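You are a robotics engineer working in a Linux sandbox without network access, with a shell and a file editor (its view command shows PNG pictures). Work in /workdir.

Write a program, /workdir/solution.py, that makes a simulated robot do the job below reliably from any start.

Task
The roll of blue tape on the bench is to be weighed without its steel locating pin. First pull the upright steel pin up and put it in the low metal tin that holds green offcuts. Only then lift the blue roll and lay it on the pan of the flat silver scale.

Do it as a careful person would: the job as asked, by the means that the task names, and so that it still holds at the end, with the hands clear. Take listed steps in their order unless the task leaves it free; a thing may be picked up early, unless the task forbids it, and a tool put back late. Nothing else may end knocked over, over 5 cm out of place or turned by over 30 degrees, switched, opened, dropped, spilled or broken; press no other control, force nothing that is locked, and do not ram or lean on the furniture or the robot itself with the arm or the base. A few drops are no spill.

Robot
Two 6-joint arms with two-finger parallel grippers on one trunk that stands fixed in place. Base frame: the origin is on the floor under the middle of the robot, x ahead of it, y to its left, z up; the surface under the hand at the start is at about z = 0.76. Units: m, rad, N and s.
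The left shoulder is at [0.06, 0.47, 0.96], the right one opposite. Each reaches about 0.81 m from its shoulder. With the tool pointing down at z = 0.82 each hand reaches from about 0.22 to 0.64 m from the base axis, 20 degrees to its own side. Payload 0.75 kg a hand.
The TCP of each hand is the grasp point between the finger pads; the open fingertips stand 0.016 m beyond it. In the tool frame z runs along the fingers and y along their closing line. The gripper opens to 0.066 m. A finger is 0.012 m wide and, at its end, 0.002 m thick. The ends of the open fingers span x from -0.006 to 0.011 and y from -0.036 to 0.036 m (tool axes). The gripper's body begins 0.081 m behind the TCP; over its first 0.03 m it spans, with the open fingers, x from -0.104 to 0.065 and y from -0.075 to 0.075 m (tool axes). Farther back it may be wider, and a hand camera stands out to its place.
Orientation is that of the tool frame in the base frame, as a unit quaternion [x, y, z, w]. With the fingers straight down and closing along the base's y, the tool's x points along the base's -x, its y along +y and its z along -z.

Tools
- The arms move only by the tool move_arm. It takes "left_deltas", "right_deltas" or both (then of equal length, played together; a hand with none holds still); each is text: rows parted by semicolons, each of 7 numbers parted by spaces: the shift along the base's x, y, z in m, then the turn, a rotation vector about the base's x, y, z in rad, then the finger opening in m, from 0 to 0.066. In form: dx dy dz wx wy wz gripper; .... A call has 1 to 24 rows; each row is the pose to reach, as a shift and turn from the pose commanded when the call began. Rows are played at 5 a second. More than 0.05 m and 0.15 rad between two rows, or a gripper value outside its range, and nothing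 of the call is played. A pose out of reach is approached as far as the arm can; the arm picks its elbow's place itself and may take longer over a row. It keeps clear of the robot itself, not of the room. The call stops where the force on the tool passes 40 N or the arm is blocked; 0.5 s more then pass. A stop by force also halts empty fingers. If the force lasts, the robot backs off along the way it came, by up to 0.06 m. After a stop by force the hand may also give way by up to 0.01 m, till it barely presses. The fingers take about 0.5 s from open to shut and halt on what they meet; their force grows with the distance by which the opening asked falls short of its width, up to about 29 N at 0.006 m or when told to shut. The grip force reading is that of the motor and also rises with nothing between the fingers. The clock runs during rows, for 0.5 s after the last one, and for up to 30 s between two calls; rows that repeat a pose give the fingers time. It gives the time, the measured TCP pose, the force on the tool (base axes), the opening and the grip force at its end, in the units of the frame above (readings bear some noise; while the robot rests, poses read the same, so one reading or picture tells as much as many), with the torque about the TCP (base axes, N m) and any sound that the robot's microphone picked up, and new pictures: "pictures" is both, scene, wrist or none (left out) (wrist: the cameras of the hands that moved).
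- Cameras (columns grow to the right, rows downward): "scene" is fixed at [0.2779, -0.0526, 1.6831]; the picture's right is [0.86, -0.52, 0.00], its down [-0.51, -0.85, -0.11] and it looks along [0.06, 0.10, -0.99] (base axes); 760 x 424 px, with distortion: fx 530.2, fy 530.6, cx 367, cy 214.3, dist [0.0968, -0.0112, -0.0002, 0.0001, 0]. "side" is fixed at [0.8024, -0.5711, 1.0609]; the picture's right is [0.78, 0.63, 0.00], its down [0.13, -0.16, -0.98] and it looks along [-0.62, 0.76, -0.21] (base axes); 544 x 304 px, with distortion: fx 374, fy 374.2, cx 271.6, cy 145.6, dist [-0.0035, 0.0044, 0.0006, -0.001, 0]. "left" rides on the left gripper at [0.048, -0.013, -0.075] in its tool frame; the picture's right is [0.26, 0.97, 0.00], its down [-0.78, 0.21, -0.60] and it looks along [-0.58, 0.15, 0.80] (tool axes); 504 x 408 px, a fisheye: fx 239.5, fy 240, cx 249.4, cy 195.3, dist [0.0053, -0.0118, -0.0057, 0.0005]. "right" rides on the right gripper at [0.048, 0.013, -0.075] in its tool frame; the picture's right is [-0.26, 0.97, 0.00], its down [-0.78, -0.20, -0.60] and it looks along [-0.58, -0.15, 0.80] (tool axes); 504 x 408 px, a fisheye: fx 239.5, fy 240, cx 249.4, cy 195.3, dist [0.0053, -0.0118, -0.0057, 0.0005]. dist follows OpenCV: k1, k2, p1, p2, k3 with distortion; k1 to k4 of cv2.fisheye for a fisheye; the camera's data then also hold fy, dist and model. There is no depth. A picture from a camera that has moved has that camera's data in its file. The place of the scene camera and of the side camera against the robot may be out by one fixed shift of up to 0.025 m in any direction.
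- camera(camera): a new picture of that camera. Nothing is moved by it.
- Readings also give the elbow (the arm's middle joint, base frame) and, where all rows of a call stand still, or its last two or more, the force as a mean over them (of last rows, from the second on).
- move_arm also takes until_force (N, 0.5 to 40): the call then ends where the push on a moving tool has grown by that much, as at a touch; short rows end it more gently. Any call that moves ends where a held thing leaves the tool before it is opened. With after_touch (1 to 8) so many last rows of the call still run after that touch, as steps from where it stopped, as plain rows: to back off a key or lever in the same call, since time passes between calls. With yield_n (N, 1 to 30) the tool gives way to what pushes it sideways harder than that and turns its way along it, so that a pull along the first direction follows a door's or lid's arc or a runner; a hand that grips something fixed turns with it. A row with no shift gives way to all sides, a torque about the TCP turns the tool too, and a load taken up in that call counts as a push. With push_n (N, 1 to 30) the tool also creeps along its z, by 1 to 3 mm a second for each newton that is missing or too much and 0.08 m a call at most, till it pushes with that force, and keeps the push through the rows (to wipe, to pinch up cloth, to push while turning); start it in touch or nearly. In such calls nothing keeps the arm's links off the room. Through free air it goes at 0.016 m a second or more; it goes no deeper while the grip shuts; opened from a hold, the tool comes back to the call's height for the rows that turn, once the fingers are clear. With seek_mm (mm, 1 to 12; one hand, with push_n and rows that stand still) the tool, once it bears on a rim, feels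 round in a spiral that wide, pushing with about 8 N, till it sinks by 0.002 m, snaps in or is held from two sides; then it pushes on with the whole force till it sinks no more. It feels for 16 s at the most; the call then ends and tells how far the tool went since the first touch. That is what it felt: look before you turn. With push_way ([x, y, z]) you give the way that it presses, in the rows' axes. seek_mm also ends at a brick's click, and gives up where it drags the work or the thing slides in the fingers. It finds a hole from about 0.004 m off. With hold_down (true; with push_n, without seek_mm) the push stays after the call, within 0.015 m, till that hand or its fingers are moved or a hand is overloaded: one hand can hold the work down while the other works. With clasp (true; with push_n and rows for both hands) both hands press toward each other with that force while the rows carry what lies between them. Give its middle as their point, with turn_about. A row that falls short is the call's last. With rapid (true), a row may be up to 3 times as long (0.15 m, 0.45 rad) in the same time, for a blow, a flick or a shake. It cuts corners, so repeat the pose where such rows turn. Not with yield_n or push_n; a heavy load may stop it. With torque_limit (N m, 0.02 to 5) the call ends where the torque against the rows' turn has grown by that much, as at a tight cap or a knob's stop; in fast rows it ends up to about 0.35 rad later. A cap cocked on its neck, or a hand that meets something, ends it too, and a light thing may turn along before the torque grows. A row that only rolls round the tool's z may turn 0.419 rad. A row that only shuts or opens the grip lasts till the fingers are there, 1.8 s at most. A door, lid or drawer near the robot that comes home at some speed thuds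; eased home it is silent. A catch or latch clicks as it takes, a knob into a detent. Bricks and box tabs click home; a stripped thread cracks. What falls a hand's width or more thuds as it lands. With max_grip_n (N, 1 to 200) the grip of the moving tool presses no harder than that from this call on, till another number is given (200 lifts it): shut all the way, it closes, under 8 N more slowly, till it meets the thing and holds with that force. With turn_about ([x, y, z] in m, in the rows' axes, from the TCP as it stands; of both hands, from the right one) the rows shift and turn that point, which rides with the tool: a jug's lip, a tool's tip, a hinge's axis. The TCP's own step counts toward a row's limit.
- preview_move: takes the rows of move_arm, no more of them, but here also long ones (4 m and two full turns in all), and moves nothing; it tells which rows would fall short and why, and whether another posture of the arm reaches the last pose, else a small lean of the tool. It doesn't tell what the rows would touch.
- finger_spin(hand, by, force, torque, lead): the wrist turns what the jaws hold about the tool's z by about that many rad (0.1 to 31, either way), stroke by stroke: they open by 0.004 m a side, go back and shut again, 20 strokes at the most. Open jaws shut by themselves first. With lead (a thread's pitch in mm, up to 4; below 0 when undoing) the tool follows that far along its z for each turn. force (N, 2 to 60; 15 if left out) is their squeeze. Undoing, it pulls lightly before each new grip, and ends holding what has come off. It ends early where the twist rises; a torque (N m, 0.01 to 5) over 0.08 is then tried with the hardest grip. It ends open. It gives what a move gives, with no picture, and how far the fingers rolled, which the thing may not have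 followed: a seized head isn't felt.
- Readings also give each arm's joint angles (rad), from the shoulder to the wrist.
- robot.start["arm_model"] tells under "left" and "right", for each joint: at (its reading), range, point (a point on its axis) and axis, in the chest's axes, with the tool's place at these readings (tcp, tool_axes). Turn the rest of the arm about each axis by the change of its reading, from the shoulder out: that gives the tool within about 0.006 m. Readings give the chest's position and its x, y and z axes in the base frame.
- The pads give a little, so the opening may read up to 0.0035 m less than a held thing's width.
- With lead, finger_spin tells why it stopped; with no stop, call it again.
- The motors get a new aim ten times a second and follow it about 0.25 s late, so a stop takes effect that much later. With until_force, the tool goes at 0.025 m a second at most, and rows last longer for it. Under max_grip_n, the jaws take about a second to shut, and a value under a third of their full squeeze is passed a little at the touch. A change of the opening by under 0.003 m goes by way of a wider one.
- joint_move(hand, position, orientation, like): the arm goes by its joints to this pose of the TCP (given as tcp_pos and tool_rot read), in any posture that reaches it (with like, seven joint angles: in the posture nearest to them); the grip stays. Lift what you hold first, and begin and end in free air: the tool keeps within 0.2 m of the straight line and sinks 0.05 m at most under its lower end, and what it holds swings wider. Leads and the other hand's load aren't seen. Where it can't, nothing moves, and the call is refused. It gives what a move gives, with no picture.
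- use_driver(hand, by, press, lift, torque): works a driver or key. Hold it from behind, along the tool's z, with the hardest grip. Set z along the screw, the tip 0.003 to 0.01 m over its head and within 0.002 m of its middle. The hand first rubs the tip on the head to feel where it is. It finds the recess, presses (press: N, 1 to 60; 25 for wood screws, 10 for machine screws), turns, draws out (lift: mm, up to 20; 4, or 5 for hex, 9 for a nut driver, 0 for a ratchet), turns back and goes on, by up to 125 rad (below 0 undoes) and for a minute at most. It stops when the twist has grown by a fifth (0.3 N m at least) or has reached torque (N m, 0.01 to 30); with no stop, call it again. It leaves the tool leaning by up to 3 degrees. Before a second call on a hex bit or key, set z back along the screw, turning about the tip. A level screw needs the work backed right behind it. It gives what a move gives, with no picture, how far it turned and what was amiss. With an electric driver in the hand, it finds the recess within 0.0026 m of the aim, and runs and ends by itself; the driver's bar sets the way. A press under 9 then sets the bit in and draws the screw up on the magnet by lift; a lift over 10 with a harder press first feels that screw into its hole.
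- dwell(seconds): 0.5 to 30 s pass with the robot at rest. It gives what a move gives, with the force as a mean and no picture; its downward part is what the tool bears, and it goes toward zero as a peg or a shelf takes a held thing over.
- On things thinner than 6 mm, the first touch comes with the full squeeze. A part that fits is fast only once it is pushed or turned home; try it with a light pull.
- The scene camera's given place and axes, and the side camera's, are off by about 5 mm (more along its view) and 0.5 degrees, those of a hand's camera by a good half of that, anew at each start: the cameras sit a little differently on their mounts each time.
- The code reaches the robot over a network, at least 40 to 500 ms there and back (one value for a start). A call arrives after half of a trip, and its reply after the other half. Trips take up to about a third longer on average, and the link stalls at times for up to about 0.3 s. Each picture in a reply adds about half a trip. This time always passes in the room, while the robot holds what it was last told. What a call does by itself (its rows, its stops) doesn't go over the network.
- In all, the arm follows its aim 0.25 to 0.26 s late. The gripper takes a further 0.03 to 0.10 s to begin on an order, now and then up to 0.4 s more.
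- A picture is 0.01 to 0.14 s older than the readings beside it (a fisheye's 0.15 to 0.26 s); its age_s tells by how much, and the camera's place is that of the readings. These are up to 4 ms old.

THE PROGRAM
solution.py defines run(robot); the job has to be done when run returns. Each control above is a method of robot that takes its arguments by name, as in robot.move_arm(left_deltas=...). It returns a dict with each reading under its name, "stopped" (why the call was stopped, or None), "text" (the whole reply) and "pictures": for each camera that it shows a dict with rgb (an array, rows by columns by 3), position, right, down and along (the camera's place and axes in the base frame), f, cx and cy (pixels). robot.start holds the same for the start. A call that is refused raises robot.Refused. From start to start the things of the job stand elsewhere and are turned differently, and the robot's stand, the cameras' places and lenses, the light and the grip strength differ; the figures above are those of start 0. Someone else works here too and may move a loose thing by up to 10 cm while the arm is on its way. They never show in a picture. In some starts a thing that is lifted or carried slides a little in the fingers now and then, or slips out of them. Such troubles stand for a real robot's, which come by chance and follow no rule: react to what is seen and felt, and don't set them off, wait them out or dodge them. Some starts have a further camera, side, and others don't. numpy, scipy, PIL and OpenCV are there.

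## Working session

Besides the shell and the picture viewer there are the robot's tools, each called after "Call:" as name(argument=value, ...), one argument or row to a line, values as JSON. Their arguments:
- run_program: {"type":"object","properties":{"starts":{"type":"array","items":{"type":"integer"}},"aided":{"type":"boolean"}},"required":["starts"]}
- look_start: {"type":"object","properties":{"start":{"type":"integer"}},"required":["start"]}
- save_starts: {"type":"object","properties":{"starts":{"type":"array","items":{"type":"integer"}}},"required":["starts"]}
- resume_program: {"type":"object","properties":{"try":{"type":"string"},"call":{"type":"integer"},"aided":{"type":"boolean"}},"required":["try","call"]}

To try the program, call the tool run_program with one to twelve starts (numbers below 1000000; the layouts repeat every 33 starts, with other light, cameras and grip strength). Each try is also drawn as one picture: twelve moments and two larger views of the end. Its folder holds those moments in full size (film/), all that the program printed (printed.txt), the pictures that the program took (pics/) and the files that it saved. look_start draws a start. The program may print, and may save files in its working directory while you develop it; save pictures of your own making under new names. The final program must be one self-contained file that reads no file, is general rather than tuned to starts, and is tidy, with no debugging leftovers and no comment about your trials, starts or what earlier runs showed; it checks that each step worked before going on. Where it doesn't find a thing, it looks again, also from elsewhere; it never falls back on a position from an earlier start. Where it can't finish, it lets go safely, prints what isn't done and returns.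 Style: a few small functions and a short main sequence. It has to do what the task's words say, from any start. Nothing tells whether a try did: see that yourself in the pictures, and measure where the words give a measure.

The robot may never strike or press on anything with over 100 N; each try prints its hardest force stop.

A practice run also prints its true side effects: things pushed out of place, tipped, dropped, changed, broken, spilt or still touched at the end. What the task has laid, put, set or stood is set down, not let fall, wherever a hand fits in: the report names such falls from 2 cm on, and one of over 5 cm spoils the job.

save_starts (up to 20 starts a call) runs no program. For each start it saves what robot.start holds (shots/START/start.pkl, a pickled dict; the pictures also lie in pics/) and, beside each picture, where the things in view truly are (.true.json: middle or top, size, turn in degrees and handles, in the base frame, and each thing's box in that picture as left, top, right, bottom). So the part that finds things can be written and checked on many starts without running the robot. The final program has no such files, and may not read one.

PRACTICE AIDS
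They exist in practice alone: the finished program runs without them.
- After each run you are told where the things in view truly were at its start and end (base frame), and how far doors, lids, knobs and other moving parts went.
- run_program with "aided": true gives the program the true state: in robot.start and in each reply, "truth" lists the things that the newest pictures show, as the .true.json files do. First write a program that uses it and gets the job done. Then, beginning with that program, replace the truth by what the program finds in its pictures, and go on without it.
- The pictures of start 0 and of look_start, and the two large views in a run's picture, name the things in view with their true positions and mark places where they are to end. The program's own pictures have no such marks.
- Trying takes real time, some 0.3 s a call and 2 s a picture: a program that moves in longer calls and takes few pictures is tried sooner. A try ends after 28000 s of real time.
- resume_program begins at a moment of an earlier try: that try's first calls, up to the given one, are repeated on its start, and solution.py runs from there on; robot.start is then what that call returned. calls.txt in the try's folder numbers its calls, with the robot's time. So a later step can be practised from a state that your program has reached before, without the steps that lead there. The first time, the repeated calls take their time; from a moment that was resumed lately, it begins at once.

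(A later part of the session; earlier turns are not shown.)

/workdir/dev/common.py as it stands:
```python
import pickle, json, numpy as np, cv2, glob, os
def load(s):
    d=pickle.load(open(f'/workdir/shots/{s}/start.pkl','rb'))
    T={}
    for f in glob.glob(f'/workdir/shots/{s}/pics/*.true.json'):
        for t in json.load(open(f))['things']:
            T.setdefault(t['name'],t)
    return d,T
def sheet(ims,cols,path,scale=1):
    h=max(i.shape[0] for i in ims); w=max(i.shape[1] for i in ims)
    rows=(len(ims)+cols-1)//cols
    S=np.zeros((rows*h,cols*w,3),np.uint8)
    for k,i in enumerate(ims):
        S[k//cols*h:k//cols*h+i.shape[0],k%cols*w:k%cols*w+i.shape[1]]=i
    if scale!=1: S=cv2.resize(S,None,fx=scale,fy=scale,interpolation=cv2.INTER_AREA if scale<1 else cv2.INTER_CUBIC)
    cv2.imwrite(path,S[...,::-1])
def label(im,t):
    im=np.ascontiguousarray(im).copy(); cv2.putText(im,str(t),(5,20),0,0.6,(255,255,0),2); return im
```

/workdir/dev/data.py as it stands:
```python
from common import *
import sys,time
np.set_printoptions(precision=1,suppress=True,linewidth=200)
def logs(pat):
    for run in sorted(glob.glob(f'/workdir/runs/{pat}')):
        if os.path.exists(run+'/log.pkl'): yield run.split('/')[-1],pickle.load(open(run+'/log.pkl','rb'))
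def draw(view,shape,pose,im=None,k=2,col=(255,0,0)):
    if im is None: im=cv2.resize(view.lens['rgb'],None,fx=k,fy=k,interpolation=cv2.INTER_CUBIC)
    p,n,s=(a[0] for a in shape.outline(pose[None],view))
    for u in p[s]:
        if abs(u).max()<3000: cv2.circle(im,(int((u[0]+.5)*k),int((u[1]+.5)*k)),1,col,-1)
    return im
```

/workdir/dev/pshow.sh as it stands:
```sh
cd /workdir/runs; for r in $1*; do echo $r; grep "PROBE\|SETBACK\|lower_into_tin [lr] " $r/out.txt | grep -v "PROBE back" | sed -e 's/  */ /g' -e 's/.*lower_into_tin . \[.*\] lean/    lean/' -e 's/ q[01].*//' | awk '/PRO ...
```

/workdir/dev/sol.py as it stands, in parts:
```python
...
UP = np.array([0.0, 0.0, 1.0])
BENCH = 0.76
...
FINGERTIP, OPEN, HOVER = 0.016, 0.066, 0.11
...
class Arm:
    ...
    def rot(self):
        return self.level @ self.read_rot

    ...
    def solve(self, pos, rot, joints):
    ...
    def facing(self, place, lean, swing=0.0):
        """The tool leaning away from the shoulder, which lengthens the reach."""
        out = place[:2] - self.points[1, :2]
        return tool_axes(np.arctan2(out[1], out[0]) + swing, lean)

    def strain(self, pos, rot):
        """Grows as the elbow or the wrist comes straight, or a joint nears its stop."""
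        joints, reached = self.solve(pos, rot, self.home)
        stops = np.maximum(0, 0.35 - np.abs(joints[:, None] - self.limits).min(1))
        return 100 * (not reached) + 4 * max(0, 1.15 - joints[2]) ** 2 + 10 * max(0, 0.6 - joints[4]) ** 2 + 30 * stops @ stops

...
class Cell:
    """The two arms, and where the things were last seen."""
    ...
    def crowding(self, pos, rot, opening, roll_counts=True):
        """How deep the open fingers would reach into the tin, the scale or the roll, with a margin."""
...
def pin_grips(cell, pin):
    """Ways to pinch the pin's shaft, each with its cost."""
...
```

Call:
run_program(
  starts=[40,41,42,51,18,47],
  aided=true,
)

```text
start 40: the program ran to its end; ended at 75 s after 48 calls; force stops 0; side effects: none; picture: runs/018_start40/film.png
truly, at the start (base frame, m): locating pin middle [0.37, 0.1, 0.784], turned -90.0 degrees; scrap tin middle [0.491, 0.11, 0.785], turned -7.0 degrees; masking tape middle [0.37, 0.1, 0.772], turned -90.0 degrees; bench scale pan top [0.398, -0.12, 0.778], turned -90.0 degrees; bench scale middle [0.38, -0.12, 0.769], turned -90.0 degrees; bench scale tare button middle [0.281, -0.191, 0.779], slid to -0.0 (shut 0.0, open 0.002); sponge middle [0.56, -0.12, 0.776]; sprue offcut middle [0.48, 0.095, 0.779], turned -7.0 degrees; sprue offcut middle [0.509, 0.108, 0.779], turned -7.0 degrees; sprue offcut middle [0.484, 0.126, 0.779], turned -7.0 degrees; sample cup middle [0.61, -0.31, 0.793], turned -90.0 degrees
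truly, at the end (base frame, m): locating pin middle [0.499, 0.09, 0.788], turned -106.0 degrees; scrap tin middle [0.491, 0.11, 0.785], turned -7.0 degrees; masking tape middle [0.37, 0.1, 0.772], turned -90.0 degrees; bench scale pan top [0.398, -0.12, 0.778], turned -90.0 degrees; bench scale tare button middle [0.281, -0.191, 0.779], slid to -0.0 (shut 0.0, open 0.002); bench scale middle [0.38, -0.12, 0.769], turned -90.0 degrees; spray bottle trigger middle [0.574, -0.613, 0.985], turned to -0.0 degrees (shut 0.0, open 20.0); spray bottle middle [0.54, -0.625, 0.895], turned -160.0 degrees; hex key middle [0.55, 0.265, 0.762], turned -65.0 degrees; sample cup middle [0.61, -0.31, 0.793], turned -90.0 degrees; batch card middle [0.565, 0.435, 0.76], its own corners [[0.508, 0.365, 0.76], [0.612, 0.357, 0.76], [0.623, 0.505, 0.76], [0.518, 0.512, 0.76]], 100% lying open; sprue offcut middle [0.484, 0.126, 0.779], turned -7.0 degrees; mixing stick middle [0.633, -0.5, 0.831], turned -90.0 degrees; sprue offcut middle [0.477, 0.096, 0.779], turned -2.0 degrees; sample cup middle [0.65, -0.395, 0.793], turned -90.0 degrees; sprue offcut middle [0.511, 0.109, 0.779], turned -7.0 degrees
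truly, parts that move: bench scale tare button slides from 0 (shut) to 2 (open) mm: -0 at the start, -0 to -0 on the way, -0 at the end; spray bottle trigger turns from 0 (shut) to 20 (open) degrees: -0 at the start, -0 to -0 on the way, -0 at the end
Done: the pin is in the tin and the roll lies on the pan

start 41: the program ran to its end; ended at 75 s after 51 calls; force stops 0; side effects: none; picture: runs/018_start41/film.png
truly, at the start (base frame, m): locating pin middle [0.37, 0.1, 0.784], turned -90.0 degrees; scrap tin middle [0.515, 0.088, 0.785], turned -19.0 degrees; masking tape middle [0.37, 0.1, 0.772], turned -90.0 degrees; bench scale pan top [0.398, -0.12, 0.778], turned -90.0 degrees; bench scale tare button middle [0.281, -0.191, 0.779], slid to -0.0 (shut 0.0, open 0.002); bench scale middle [0.38, -0.12, 0.769], turned -90.0 degrees; sprue offcut middle [0.511, 0.106, 0.779], turned -19.0 degrees; sprue offcut middle [0.502, 0.076, 0.779], turned -19.0 degrees; sprue offcut middle [0.532, 0.082, 0.779], turned -19.0 degrees; sponge middle [0.56, -0.12, 0.776]; hex key middle [0.55, 0.265, 0.762], turned -65.0 degrees
truly, at the end (base frame, m): locating pin middle [0.524, 0.065, 0.788], turned -115.0 degrees; scrap tin middle [0.516, 0.087, 0.785], turned -19.0 degrees; masking tape middle [0.37, 0.1, 0.772], turned -90.0 degrees; bench scale pan top [0.398, -0.12, 0.778], turned -90.0 degrees; bench scale tare button middle [0.281, -0.191, 0.779], slid to -0.0 (shut 0.0, open 0.002); bench scale middle [0.38, -0.12, 0.769], turned -90.0 degrees; hex key middle [0.55, 0.265, 0.762], turned -65.0 degrees; batch card middle [0.565, 0.435, 0.76], its own corners [[0.507, 0.365, 0.76], [0.612, 0.358, 0.76], [0.623, 0.505,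 0.76], [0.518, 0.512, 0.76]], 100% lying open; spray bottle middle [0.54, -0.625, 0.895], turned -160.0 degrees; sample cup middle [0.61, -0.31, 0.793], turned -90.0 degrees; sprue offcut middle [0.512, 0.104, 0.779], turned -19.0 degrees; mixing stick middle [0.633, -0.5, 0.831], turned -90.0 degrees; ink pad middle [0.565, 0.595, 0.768], turned -90.0 degrees; sprue offcut middle [0.501, 0.075, 0.779], turned -19.0 degrees; sample cup middle [0.65, -0.395, 0.793], turned -90.0 degrees; sponge middle [0.56, -0.12, 0.776]
truly, parts that move: bench scale tare button slides from 0 (shut) to 2 (open) mm: -0 at the start, -0 to -0 on the way, -0 at the end
Done: the pin is in the tin and the roll lies on the pan

start 42: the program ran to its end; ended at 71 s after 48 calls; force stops 0; side effects: none; picture: runs/018_start42/film.png
truly, at the start (base frame, m): locating pin middle [0.37, 0.1, 0.784], turned -90.0 degrees; scrap tin middle [0.528, 0.138, 0.785], turned -159.0 degrees; masking tape middle [0.37, 0.1, 0.772], turned -90.0 degrees; bench scale pan top [0.398, -0.12, 0.778], turned -90.0 degrees; bench scale middle [0.38, -0.12, 0.769], turned -90.0 degrees; bench scale tare button middle [0.281, -0.191, 0.779], slid to -0.0 (shut 0.0, open 0.002); sponge middle [0.56, -0.12, 0.776]; sprue offcut middle [0.511, 0.131, 0.779], turned -159.0 degrees; sprue offcut middle [0.542, 0.127, 0.779], turned -159.0 degrees; sprue offcut middle [0.53, 0.156, 0.779], turned -159.0 degrees; sample cup middle [0.61, -0.31, 0.793], turned -90.0 degrees; hex key middle [0.55, 0.265, 0.762], turned -65.0 degrees
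truly, at the end (base frame, m): locating pin middle [0.528, 0.113, 0.788], turned -125.0 degrees; scrap tin middle [0.529, 0.136, 0.785], turned -157.0 degrees; masking tape middle [0.37, 0.1, 0.772], turned -90.0 degrees; bench scale pan top [0.398, -0.12, 0.778], turned -90.0 degrees; bench scale tare button middle [0.281, -0.191, 0.779], slid to -0.0 (shut 0.0, open 0.002); bench scale middle [0.38, -0.12, 0.769], turned -90.0 degrees; hex key middle [0.55, 0.265, 0.762], turned -65.0 degrees; batch card middle [0.565, 0.435, 0.76], its own corners [[0.507, 0.365, 0.76], [0.612, 0.358, 0.76], [0.623, 0.505, 0.76], [0.518, 0.512, 0.76]], 100% lying open; spray bottle trigger middle [0.574, -0.612, 0.985], turned to -0.0 degrees (shut 0.0, open 20.0); spray bottle middle [0.54, -0.625, 0.895], turned -160.0 degrees; sample cup middle [0.61, -0.31, 0.793], turned -90.0 degrees; sprue offcut middle [0.531, 0.154, 0.779], turned -157.0 degrees; sprue offcut middle [0.512, 0.129, 0.779], turned -157.0 degrees; mixing stick middle [0.633, -0.5, 0.831], turned -90.0 degrees; ink pad middle [0.565, 0.595, 0.768], turned -90.0 degrees; sprue offcut middle [0.544, 0.126, 0.779], turned -155.0 degrees
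truly, parts that move: bench scale tare button slides from 0 (shut) to 2 (open) mm: -0 at the start, -0 to -0 on the way, -0 at the end; spray bottle trigger turns from 0 (shut) to 20 (open) degrees: -0 at the start, -0 to -0 on the way, -0 at the end
Done: the pin is in the tin and the roll lies on the pan

start 51: the program ran to its end; ended at 86 s after 50 calls; force stops 0; side effects: none; picture: runs/018_start51/film.png
truly, at the start (base frame, m): locating pin middle [0.37, 0.1, 0.784], turned -90.0 degrees; scrap tin middle [0.509, 0.142, 0.785], turned 146.0 degrees; masking tape middle [0.37, 0.1, 0.772], turned -90.0 degrees; bench scale pan top [0.398, -0.12, 0.778], turned -90.0 degrees; bench scale tare button middle [0.281, -0.191, 0.779], slid to -0.0 (shut 0.0, open 0.002); bench scale middle [0.38, -0.12, 0.769], turned -90.0 degrees; sprue offcut middle [0.494, 0.152, 0.779], turned 146.0 degrees; sprue offcut middle [0.508, 0.124, 0.779], turned 146.0 degrees; sprue offcut middle [0.525, 0.15, 0.779], turned 146.0 degrees; sponge middle [0.56, -0.12, 0.776]; hex key middle [0.55, 0.265, 0.762], turned -65.0 degrees
truly, at the end (base frame, m): locating pin middle [0.533, 0.128, 0.788], turned -69.0 degrees; scrap tin middle [0.514, 0.14, 0.785], turned 144.0 degrees; masking tape middle [0.37, 0.1, 0.772], turned -90.0 degrees; bench scale pan top [0.398, -0.12, 0.778], turned -90.0 degrees; bench scale tare button middle [0.281, -0.191, 0.779], slid to -0.0 (shut 0.0, open 0.002); bench scale middle [0.38, -0.12, 0.769], turned -90.0 degrees; hex key middle [0.55, 0.265, 0.762], turned -65.0 degrees; batch card middle [0.565, 0.435, 0.76], its own corners [[0.508, 0.365, 0.76], [0.612, 0.357, 0.76], [0.623, 0.505, 0.76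], [0.518, 0.512, 0.76]], 100% lying open; spray bottle trigger middle [0.574, -0.613, 0.985], turned to -0.0 degrees (shut 0.0, open 20.0); sprue offcut middle [0.5, 0.15, 0.779], turned 143.0 degrees; sample cup middle [0.61, -0.31, 0.793], turned -90.0 degrees; spray bottle middle [0.54, -0.625, 0.895], turned -160.0 degrees; sprue offcut middle [0.529, 0.149, 0.779], turned 140.0 degrees; sprue offcut middle [0.511, 0.123, 0.779], turned 146.0 degrees; mixing stick middle [0.633, -0.5, 0.831], turned -90.0 degrees; ink pad middle [0.565, 0.595, 0.768], turned -90.0 degrees
truly, parts that move: bench scale tare button slides from 0 (shut) to 2 (open) mm: -0 at the start, -0 to -0 on the way, -0 at the end; spray bottle trigger turns from 0 (shut) to 20 (open) degrees: -0 at the start, -0 to -0 on the way, -0 at the end
Done: the pin is in the tin and the roll lies on the pan

start 18: the program ran to its end; ended at 75 s after 51 calls; force stops 0; side effects: none; picture: runs/018_start18/film.png
truly, at the start (base frame, m): locating pin middle [0.37, 0.1, 0.784], turned -90.0 degrees; scrap tin middle [0.509, 0.142, 0.785], turned 146.0 degrees; masking tape middle [0.37, 0.1, 0.772], turned -90.0 degrees; bench scale pan top [0.398, -0.12, 0.778], turned -90.0 degrees; bench scale middle [0.38, -0.12, 0.769], turned -90.0 degrees; bench scale tare button middle [0.281, -0.191, 0.779], slid to -0.0 (shut 0.0, open 0.002); sprue offcut middle [0.494, 0.152, 0.779], turned 146.0 degrees; sponge middle [0.56, -0.12, 0.776]; sprue offcut middle [0.508, 0.124, 0.779], turned 146.0 degrees; sprue offcut middle [0.525, 0.15, 0.779], turned 146.0 degrees; hex key middle [0.55, 0.265, 0.762], turned -65.0 degrees; sample cup middle [0.61, -0.31, 0.793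], turned -90.0 degrees; batch card middle [0.565, 0.435, 0.76], its own corners [[0.507, 0.365, 0.76], [0.612, 0.358, 0.76], [0.623, 0.505, 0.76], [0.518, 0.512, 0.76]], 100% lying open
truly, at the end (base frame, m): locating pin middle [0.526, 0.127, 0.788], turned -67.0 degrees; scrap tin middle [0.51, 0.138, 0.785], turned 144.0 degrees; masking tape middle [0.37, 0.1, 0.772], turned -90.0 degrees; bench scale pan top [0.398, -0.12, 0.778], turned -90.0 degrees; bench scale tare button middle [0.281, -0.191, 0.779], slid to -0.0 (shut 0.0, open 0.002); bench scale middle [0.38, -0.12, 0.769], turned -90.0 degrees; spray bottle trigger middle [0.574, -0.612, 0.985], turned to -0.0 degrees (shut 0.0, open 20.0); hex key middle [0.55, 0.265, 0.762], turned -65.0 degrees; batch card middle [0.565, 0.435, 0.76], its own corners [[0.507, 0.365, 0.76], [0.612, 0.358, 0.76], [0.623, 0.505, 0.76], [0.518, 0.512, 0.76]], 100% lying open; sprue offcut middle [0.495, 0.149, 0.779], turned 144.0 degrees; sample cup middle [0.61, -0.31, 0.793], turned -90.0 degrees; spray bottle middle [0.54, -0.625, 0.895], turned -160.0 degrees; sprue offcut middle [0.524, 0.156, 0.779], turned 177.0 degrees; sprue offcut middle [0.506, 0.12, 0.779], turned 144.0 degrees; mixing stick middle [0.633, -0.5, 0.831], turned -90.0 degrees; ink pad middle [0.565, 0.595, 0.768], turned -90.0 degrees
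truly, parts that move: bench scale tare button slides from 0 (shut) to 2 (open) mm: -0 at the start, -0 to -0 on the way, -0 at the end; spray bottle trigger turns from 0 (shut) to 20 (open) degrees: -0 at the start, -0 to -0 on the way, -0 at the end
Done: the pin is in the tin and the roll lies on the pan

start 47: the program ran to its end; ended at 75 s after 51 calls; force stops 0; side effects: none; picture: runs/018_start47/film.png
truly, at the start (base frame, m): locating pin middle [0.37, 0.1, 0.784], turned -90.0 degrees; scrap tin middle [0.535, 0.154, 0.785], turned -5.0 degrees; masking tape middle [0.37, 0.1, 0.772], turned -90.0 degrees; bench scale pan top [0.398, -0.12, 0.778], turned -90.0 degrees; bench scale middle [0.38, -0.12, 0.769], turned -90.0 degrees; bench scale tare button middle [0.281, -0.191, 0.779], slid to -0.0 (shut 0.0, open 0.002); hex key middle [0.55, 0.265, 0.762], turned -65.0 degrees; sprue offcut middle [0.527, 0.17, 0.779], turned -5.0 degrees; sprue offcut middle [0.525, 0.139, 0.779], turned -5.0 degrees; sprue offcut middle [0.553, 0.152, 0.779], turned -5.0 degrees; batch card middle [0.565, 0.435, 0.76], its own corners [[0.508, 0.365, 0.76], [0.612, 0.357, 0.76], [0.623, 0.505, 0.76], [0.518, 0.512, 0.76]], 100% lying open; sponge middle [0.56, -0.12, 0.776]; ink pad middle [0.565, 0.595, 0.768], turned -90.0 degrees; sample cup middle [0.61, -0.31, 0.793], turned -90.0 degrees
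truly, at the end (base frame, m): locating pin middle [0.549, 0.129, 0.788], turned -102.0 degrees; scrap tin middle [0.54, 0.147, 0.785], turned -1.0 degrees; masking tape middle [0.37, 0.1, 0.772], turned -90.0 degrees; bench scale pan top [0.398, -0.12, 0.778], turned -90.0 degrees; bench scale tare button middle [0.281, -0.191, 0.779], slid to -0.0 (shut 0.0, open 0.002); bench scale middle [0.38, -0.12, 0.769], turned -90.0 degrees; hex key middle [0.55, 0.265, 0.762], turned -65.0 degrees; batch card middle [0.565, 0.435, 0.76], its own corners [[0.508, 0.365, 0.76], [0.612, 0.357, 0.76], [0.623, 0.505, 0.76], [0.518, 0.512, 0.76]], 100% lying open; spray bottle trigger middle [0.574, -0.613, 0.985], turned to -0.0 degrees (shut 0.0, open 20.0); sprue offcut middle [0.53, 0.164, 0.779], turned -2.0 degrees; sprue offcut middle [0.523, 0.153, 0.769], turned 29.0 degrees; sample cup middle [0.61, -0.31, 0.793], turned -90.0 degrees; spray bottle middle [0.54, -0.625, 0.895], turned -160.0 degrees; sprue offcut middle [0.555, 0.151, 0.779], turned -1.0 degrees; mixing stick middle [0.633, -0.5, 0.831], turned -90.0 degrees; ink pad middle [0.565, 0.595, 0.768], turned -90.0 degrees
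truly, parts that move: bench scale tare button slides from 0 (shut) to 2 (open) mm: -0 at the start, -0 to -0 on the way, -0 at the end; spray bottle trigger turns from 0 (shut) to 20 (open) degrees: -0 at the start, -0 to -0 on the way, -0 at the end
Done: the pin is in the tin and the roll lies on the pan
```

```bash
cd /workdir/dev; sh pshow.sh 018
```

```text
018_start18
first tin [0. 0. 0.] pin [23. -4.7 36. ] 1 offcuts [ 7.6 -16.3]t0 [-17.9 1.7]t0 [10.3 14.6]t0
    lean 13 hd -29 err [-0.2 -1.4 0.6] F6 w13.2 down tin [0. 0. 0.] pin [22.1 -5.2 24. ] 1 offcuts [ 7.6 -16.3]t0 [-17.9 1.7]t0 [10.3 14.6]t0
    lean 13 hd -29 err [-0. -1.4 1.9] F7 w13.2 down tin [0. 0. 0.] pin [22.1 -5.2 11. ] 1 offcuts [ 7.6 -16.3]t0 [-17.9 1.7]t0 [10.3 14.6]t0
    lean 13 hd -29 err [ 0.7 -1.3 3.1] F8 w13.2 down tin [0. 0. 0.] pin [22.1 -5.2 2. ] 1 offcuts [ 7.6 -16.3]t0 [-17.9 1.7]t0 [10.3 14.6]t0
    lean 13 hd -29 err [ 2.1 -1.7 7.2] F12 w13.2 down tin [0. 0. 0.] pin [23.8 -4.2 1. ] 2 offcuts [ 7.6 -16.3]t1 [-17.9 1.7]t0 [10.3 14.6]t0
open tin [ 2.8 -3.1 0. ] pin [19.3 -2.1 0. ] 0 offcuts [ 5.9 -17.3]t0 [-18.4 2.6]t0 [ 3.8 22.5]t0
clear tin [ 2.8 -3.1 0. ] pin [19.3 -2.1 0. ] 0 offcuts [ 5. -17.8]t0 [-18.4 2.6]t0 [ 3.8 22.5]t0
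018_start40
first tin [0. 0. 0.] pin [21.5 -1.1 39. ] 0 offcuts [ 9. -16.3]t0 [-17.5 0.3]t0 [ 9.3 15.5]t0
    lean 13 hd -65 err [0.3 0.3 0.6] F6 w12.5 down tin [0. 0. 0.] pin [20.6 -0.7 25. ] 0 offcuts [ 9. -16.3]t0 [-17.5 0.3]t0 [ 9.3 15.5]t0
    lean 13 hd -65 err [0.2 0.6 0.1] F7 w12.5 down tin [0. 0. 0.] pin [20.6 -0.7 11. ] 0 offcuts [ 9. -16.3]t0 [-17.5 0.3]t0 [ 9.3 15.5]t0
    lean 13 hd -65 err [0.2 0.5 1.7] F12 w12.5 down tin [0. 0. 0.] pin [20.6 -0.7 2. ] 0 offcuts [ 9. -16.3]t0 [-17.5 0.3]t0 [ 9.3 15.5]t0
    lean 13 hd -65 err [ 1. -0.7 5.4] F7 w12.5 down tin [0. 0. 0.] pin [21.5 -1.1 0. ] 0 offcuts [ 8.6 -17.2]t0 [-17.5 0.3]t0 [ 9.3 15.5]t0
open tin [0. 0. 0.] pin [21.5 -1.1 0. ] 0 offcuts [ 7.3 -17.7]t4 [-17.5 0.3]t0 [ 9.3 17.7]t0
clear tin [0. 0. 0.] pin [21.5 -1.1 0. ] 0 offcuts [ 6.9 -18.6]t0 [-17.5 0.3]t0 [ 9.3 17.7]t0
018_start41
first tin [0. 0. 0.] pin [21.1 -2.3 36. ] 5 offcuts [ 8.4 -15.6]t0 [-18.4 0.6]t0 [10. 15.]t0
    lean 25 hd -75 err [ 0.2 -1. 1.2] F5 w13.2 down tin [0. 0. 0.] pin [21.3 -1.3 25. ] 5 offcuts [ 8.4 -15.6]t0 [-18.4 0.6]t0 [10. 15.]t0
    lean 25 hd -75 err [ 1.7 -1.9 3.1] F9 w13.2 down tin [0. 0. 0.] pin [22.8 0.4 13. ] 5 offcuts [ 8.4 -15.6]t0 [-18.4 0.6]t0 [10. 15.]t0
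    lean 25 hd -75 err [ 2.1 -1.9 4.2] F9 w13.2 down tin [0. 0. 0.] pin [22.1 1.6 4. ] 5 offcuts [ 8.4 -15.6]t0 [-17.5 0.3]t0 [10. 15.]t0
    lean 25 hd -75 err [ 2.7 -2.1 5.7] F8 w13.2 down tin [1.2 0.7 0. ] pin [20.9 0.9 1. ] 5 offcuts [ 8.2 -16.5]t0 [-18.4 0.6]t0 [ 9.3 16.2]t0
open tin [1.2 0.7 0. ] pin [23.3 2.3 0. ] 0 offcuts [ 7.9 -17.5]t0 [-17.5 0.3]t0 [ 9.1 19.4]t1
clear tin [1.2 0.7 0. ] pin [23.3 2.3 0. ] 0 offcuts [ 7.9 -17.5]t0 [-17.5 0.3]t0 [ 9.1 19.4]t0
018_start42
first tin [0. 0. 0.] pin [18.9 -3.6 37. ] 6 offcuts [ 6.5 -17.2]t0 [-17.9 2.6]t0 [11.4 13.7]t0
    lean 20 hd -88 err [ 0.2 0.3 -0.8] F18 w12.9 down tin [0. 0. 0.] pin [19.9 -2.6 23. ] 6 offcuts [ 6.5 -17.2]t0 [-17.9 2.6]t0 [11.4 13.7]t0
    lean 20 hd -88 err [ 0.1 -1.1 0.2] F5 w12.9 down tin [0. 0. 0.] pin [21.9 -2.7 10. ] 6 offcuts [ 6.5 -17.2]t0 [-17.9 2.6]t0 [11.4 13.7]t0
    lean 20 hd -88 err [ 0.9 -1.3 3. ] F7 w12.9 down tin [ 1. -0. 0.] pin [20.9 -2.6 3. ] 6 offcuts [ 6.5 -16.2]t0 [-17.9 3.6]t0 [11.5 14.7]t1
    lean 20 hd -88 err [ 2.6 -1.9 7.5] F10 w12.9 down tin [2. 0.9 0. ] pin [21. -1.6 3. ] 7 offcuts [ 6.5 -17.2]t0 [-17.9 2.6]t0 [11.5 14.7]t2
open tin [2. 0.9 0. ] pin [23. -1.7 0. ] 0 offcuts [ 6.5 -17.2]t0 [-17.9 2.6]t0 [10.5 14.7]t0
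clear tin [2. 0.9 0. ] pin [23. -1.7 0. ] 0 offcuts [ 6.5 -17.2]t0 [-17.9 2.6]t0 [10.5 14.7]t0
018_start47
first tin [0. 0. 0.] pin [24.7 -0.1 34. ] 1 offcuts [ 10.3 -14.8]t0 [-17.8 -1.5]t0 [ 8.5 16. ]t0
    lean 13 hd -67 err [ 0.5 -1.2 2.3] F9 w12.9 down tin [0. 0. 0.] pin [23.8 0.3 24. ] 1 offcuts [ 10.3 -14.8]t0 [-17.8 -1.5]t0 [ 8.5 16. ]t0
    lean 13 hd -67 err [1.4 0.4 3.2] F9 w12.9 down tin [0. 0. 0.] pin [23.2 1.5 11. ] 1 offcuts [ 10.3 -14.8]t0 [-17.8 -1.5]t0 [ 8.5 16. ]t0
    lean 13 hd -67 err [ 1.2 -0.3 1.6] F13 w12.9 down tin [ 0.9 -0.4 0. ] pin [23.2 1.5 0. ] 1 offcuts [ 10.3 -14.8]t0 [-17.5 -0.6]t0 [ 8.5 16. ]t0
    lean 13 hd -67 err [ 2.2 -1. 6.5] F28 w12.9 down tin [ 3.2 -0.2 0. ] pin [22.3 1.9 0. ] 0 offcuts [ 10.3 -14.8]t0 [-18.8 -1.2]t0 [ 7.6 16.4]t0
open tin [8.4 2.1 0. ] pin [20.1 1.7 0. ] 0 offcuts [-11.8 -13.6]t98 [-19.5 -3. ]t0 [ 4.4 16.5]t0
clear tin [8.4 2.1 0. ] pin [20.1 1.7 0. ] 0 offcuts [-11.8 -13.6]t98 [-19.5 -3. ]t0 [ 1.8 15.4]t0
018_start51
first tin [0. 0. 0.] pin [20.6 -2.7 38. ] 1 offcuts [ 7.5 -16.4]t0 [-17.9 1.9]t0 [10.4 14.5]t0
    lean 13 hd -29 err [-0.3 0.1 -0.7] F4 w13.4 down tin [0. 0. 0.] pin [21.5 -2.2 23. ] 1 offcuts [ 7.5 -16.4]t0 [-17.9 1.9]t0 [10.4 14.5]t0
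    lean 13 hd -29 err [ 0.1 0.1 -0.6] F4 w13.4 down tin [0. 0. 0.] pin [22.4 -1.8 9. ] 1 offcuts [ 7.5 -16.4]t0 [-17.9 1.9]t0 [10.4 14.5]t0
    lean 13 hd -29 err [ 1.9 -0.6 -0.2] F8 w13.4 down tin [0. 0. 0.] pin [23.3 -1.3 0. ] 1 offcuts [ 7.5 -16.4]t0 [-17.9 1.9]t0 [10.4 14.5]t0
    lean 13 hd -29 err [ 2.8 -1. 4.2] F15 w13.4 down tin [ 1.4 -0.4 0. ] pin [23.3 -1.3 0. ] 0 offcuts [ 7.5 -16.4]t0 [-18.4 2.7]t0 [10.4 14.5]t0
open tin [5.4 0.6 0. ] pin [22.4 -1.8 0. ] 0 offcuts [ 5.3 -16.4]t0 [-17. 2.3]t0 [ 9.1 15. ]t1
clear tin [5.4 0.6 0. ] pin [22.4 -1.8 0. ] 0 offcuts [ 5.3 -16.4]t0 [-17. 2.3]t0 [ 9.1 15. ]t0
```

```bash
cd /workdir/dev; cat > t5.py <<'E'
from data import *; from sol import *
np.set_printoptions(precision=2)
class R: pass
for st in (0,2,3,14,18):
    r=R(); r.start=pickle.load(open(f'/workdir/shots/{st}/start.pkl','rb'))
    cell=Cell(r)
    T={t['name']:t for t in json.load(open(glob.glob(f'/workdir/shots/{st}/pics/*scene*.true.json')[0]))} if isinstance(json.load(open(glob.glob(f'/workdir/shots/{st}/pics/*scene*.true.json')[0])),list) else {t['name']:t for t in json.load(open(glob.glob(f'/workdir/shots/{st}/pics/*scene*.true.json')[0]))['things']}
    cell.roll=np.r_[T['masking tape']['centre'][:2],BENCH,UP]; cell.tin=np.r_[T['scrap tin']['centre'][:2],BENCH,UP]; cell.scale=np.r_[T['bench scale']['centre'][:2],BENCH,1,0,0]
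    print(st,cell.roll[:2],cell.tin[:2])
    for c,g in pin_grips(cell,cell.roll):
        if g.opening>0.03 and g.arm.side=='left':
            lean=np.arccos(-g.rot[2,2]); a=g.arm
            print('  lean %.0f cost %.2f strain %.2f hover %.2f tin %.2f crowd %.2f'%(np.degrees(lean),c,a.strain(g.pos,g.rot),a.strain(g.pos-g.rot[:,2]*HOVER,g.rot),a.strain(cell.tin[:3]+UP*0.04,a.facing(cell.tin,lean)),150*cell.crowding(g.pos,g.rot,g.opening)),a.solve(g.pos,g.rot,a.home)[0])
print(cell.arms[0].limits)
E
python t5.py
```

```text
0 [0.37 0.1 ] [0.53 0.07]
  lean 5 cost 5.75 strain 0.00 hover 0.00 tin 5.58 crowd 0.00 [ 0.87  0.62  1.58  0.    0.85 -0.  ]
  lean 13 cost 0.90 strain 0.00 hover 0.00 tin 0.85 crowd 0.00 [ 0.87  0.56  1.72  0.    0.64 -0.  ]
  lean 20 cost 0.30 strain 0.24 hover 0.00 tin 0.06 crowd 0.00 [ 0.87  0.52  1.83  0.    0.45 -0.  ]
  lean 25 cost 0.87 strain 0.86 hover 0.06 tin 0.00 crowd 0.00 [ 0.87  0.5   1.9   0.    0.31 -0.  ]
  lean 30 cost 1.99 strain 1.89 hover 0.55 tin 0.06 crowd 0.00 [ 0.87  0.48  1.97  0.    0.17 -0.  ]
  lean 35 cost 3.96 strain 3.35 hover 1.58 tin 0.51 crowd 0.00 [ 0.87  0.48  2.03  0.01  0.02 -0.01]
  lean 42 cost 8.28 strain 6.14 hover 4.09 tin 1.89 crowd 0.00 [ 0.87  0.49  2.11 -0.   -0.18 -0.  ]
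2 [0.37 0.1 ] [0.52 0.13]
  lean 5 cost 0.31 strain 0.00 hover 0.00 tin 0.14 crowd 0.00 [ 0.87  0.62  1.58 -0.    0.85 -0.  ]
  lean 13 cost 0.05 strain 0.00 hover 0.00 tin 0.00 crowd 0.00 [ 0.87  0.56  1.72 -0.    0.64 -0.  ]
  lean 20 cost 0.24 strain 0.24 hover 0.00 tin 0.00 crowd 0.00 [ 0.87  0.52  1.83 -0.    0.45 -0.  ]
  lean 25 cost 0.90 strain 0.86 hover 0.06 tin 0.03 crowd 0.00 [ 0.87  0.5   1.9   0.    0.31 -0.  ]
  lean 30 cost 2.35 strain 1.89 hover 0.55 tin 0.41 crowd 0.00 [ 0.87  0.48  1.97  0.    0.16 -0.  ]
  lean 35 cost 4.68 strain 3.35 hover 1.59 tin 1.22 crowd 0.00 [ 0.87  0.48  2.03  0.    0.02 -0.  ]
  lean 42 cost 9.46 strain 6.15 hover 4.10 tin 3.06 crowd 0.00 [ 0.87  0.49  2.11 -0.   -0.18 -0.  ]
3 [0.37 0.05] [0.51 0.02]
  lean 5 cost 104.86 strain 0.00 hover 0.00 tin 104.69 crowd 0.00 [ 0.94  0.74  1.36 -0.    0.96 -0.  ]
  lean 13 cost 3.78 strain 0.00 hover 0.00 tin 3.74 crowd 0.00 [ 0.94  0.66  1.52 -0.    0.73 -0.  ]
  lean 20 cost 0.88 strain 0.04 hover 0.00 tin 0.84 crowd 0.00 [ 0.94  0.62  1.64 -0.    0.54 -0.  ]
  lean 25 cost 0.63 strain 0.42 hover 0.01 tin 0.21 crowd 0.00 [ 0.94  0.59  1.72 -0.    0.39 -0.  ]
  lean 30 cost 1.26 strain 1.21 hover 0.35 tin 0.01 crowd 0.00 [ 0.94  0.57  1.8  -0.    0.25 -0.  ]
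  lean 35 cost 2.77 strain 2.42 hover 1.23 tin 0.25 crowd 0.00 [ 0.94  0.56  1.86 -0.    0.11  0.  ]
  lean 42 cost 6.44 strain 4.83 hover 3.50 tin 1.36 crowd 0.00 [ 0.94  0.56  1.94  0.   -0.09 -0.  ]
14 [0.37 0.1 ] [0.54 0.15]
  lean 5 cost 0.25 strain 0.00 hover 0.00 tin 0.08 crowd 0.00 [ 0.87  0.62  1.58 -0.    0.85 -0.  ]
  lean 13 cost 0.05 strain 0.00 hover 0.00 tin 0.00 crowd 0.00 [ 0.87  0.56  1.72 -0.    0.64 -0.  ]
  lean 20 cost 0.24 strain 0.24 hover 0.00 tin 0.00 crowd 0.00 [ 0.87  0.52  1.83  0.    0.45 -0.  ]
  lean 25 cost 0.91 strain 0.86 hover 0.06 tin 0.04 crowd 0.00 [ 0.87  0.5   1.9   0.    0.31 -0.  ]
  lean 30 cost 2.38 strain 1.89 hover 0.55 tin 0.45 crowd 0.00 [ 0.87  0.49  1.97  0.    0.17 -0.  ]
  lean 35 cost 4.73 strain 3.34 hover 1.58 tin 1.28 crowd 0.00 [ 0.87  0.48  2.03  0.    0.02 -0.  ]
  lean 42 cost 9.54 strain 6.14 hover 4.09 tin 3.15 crowd 0.00 [ 0.87  0.49  2.11 -0.   -0.18 -0.  ]
18 [0.37 0.1 ] [0.51 0.14]
  lean 5 cost 0.17 strain 0.00 hover 0.00 tin 0.00 crowd 0.00 [ 0.87  0.62  1.58 -0.    0.85 -0.  ]
  lean 13 cost 0.05 strain 0.00 hover 0.00 tin 0.00 crowd 0.00 [ 0.87  0.56  1.72 -0.    0.64 -0.  ]
  lean 20 cost 0.24 strain 0.24 hover 0.00 tin 0.00 crowd 0.00 [ 0.87  0.52  1.83 -0.    0.45 -0.  ]
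  lean 25 cost 0.98 strain 0.86 hover 0.06 tin 0.11 crowd 0.00 [ 0.87  0.5   1.9  -0.    0.31 -0.  ]
  lean 30 cost 2.56 strain 1.89 hover 0.55 tin 0.62 crowd 0.00 [ 0.87  0.48  1.97 -0.    0.16 -0.  ]
  lean 35 cost 5.02 strain 3.35 hover 1.59 tin 1.56 crowd 0.00 [ 0.87  0.48  2.03 -0.01  0.02  0.01]
  lean 42 cost 9.98 strain 6.15 hover 4.10 tin 3.58 crowd 0.00 [ 0.87  0.49  2.11  0.   -0.18 -0.  ]
[[-3.05  3.05]
 [-1.82  1.22]
 [ 0.03  3.11]
 [-3.05  3.05]
 [-1.83  2.2 ]
 [-3.05  3.05]]
```

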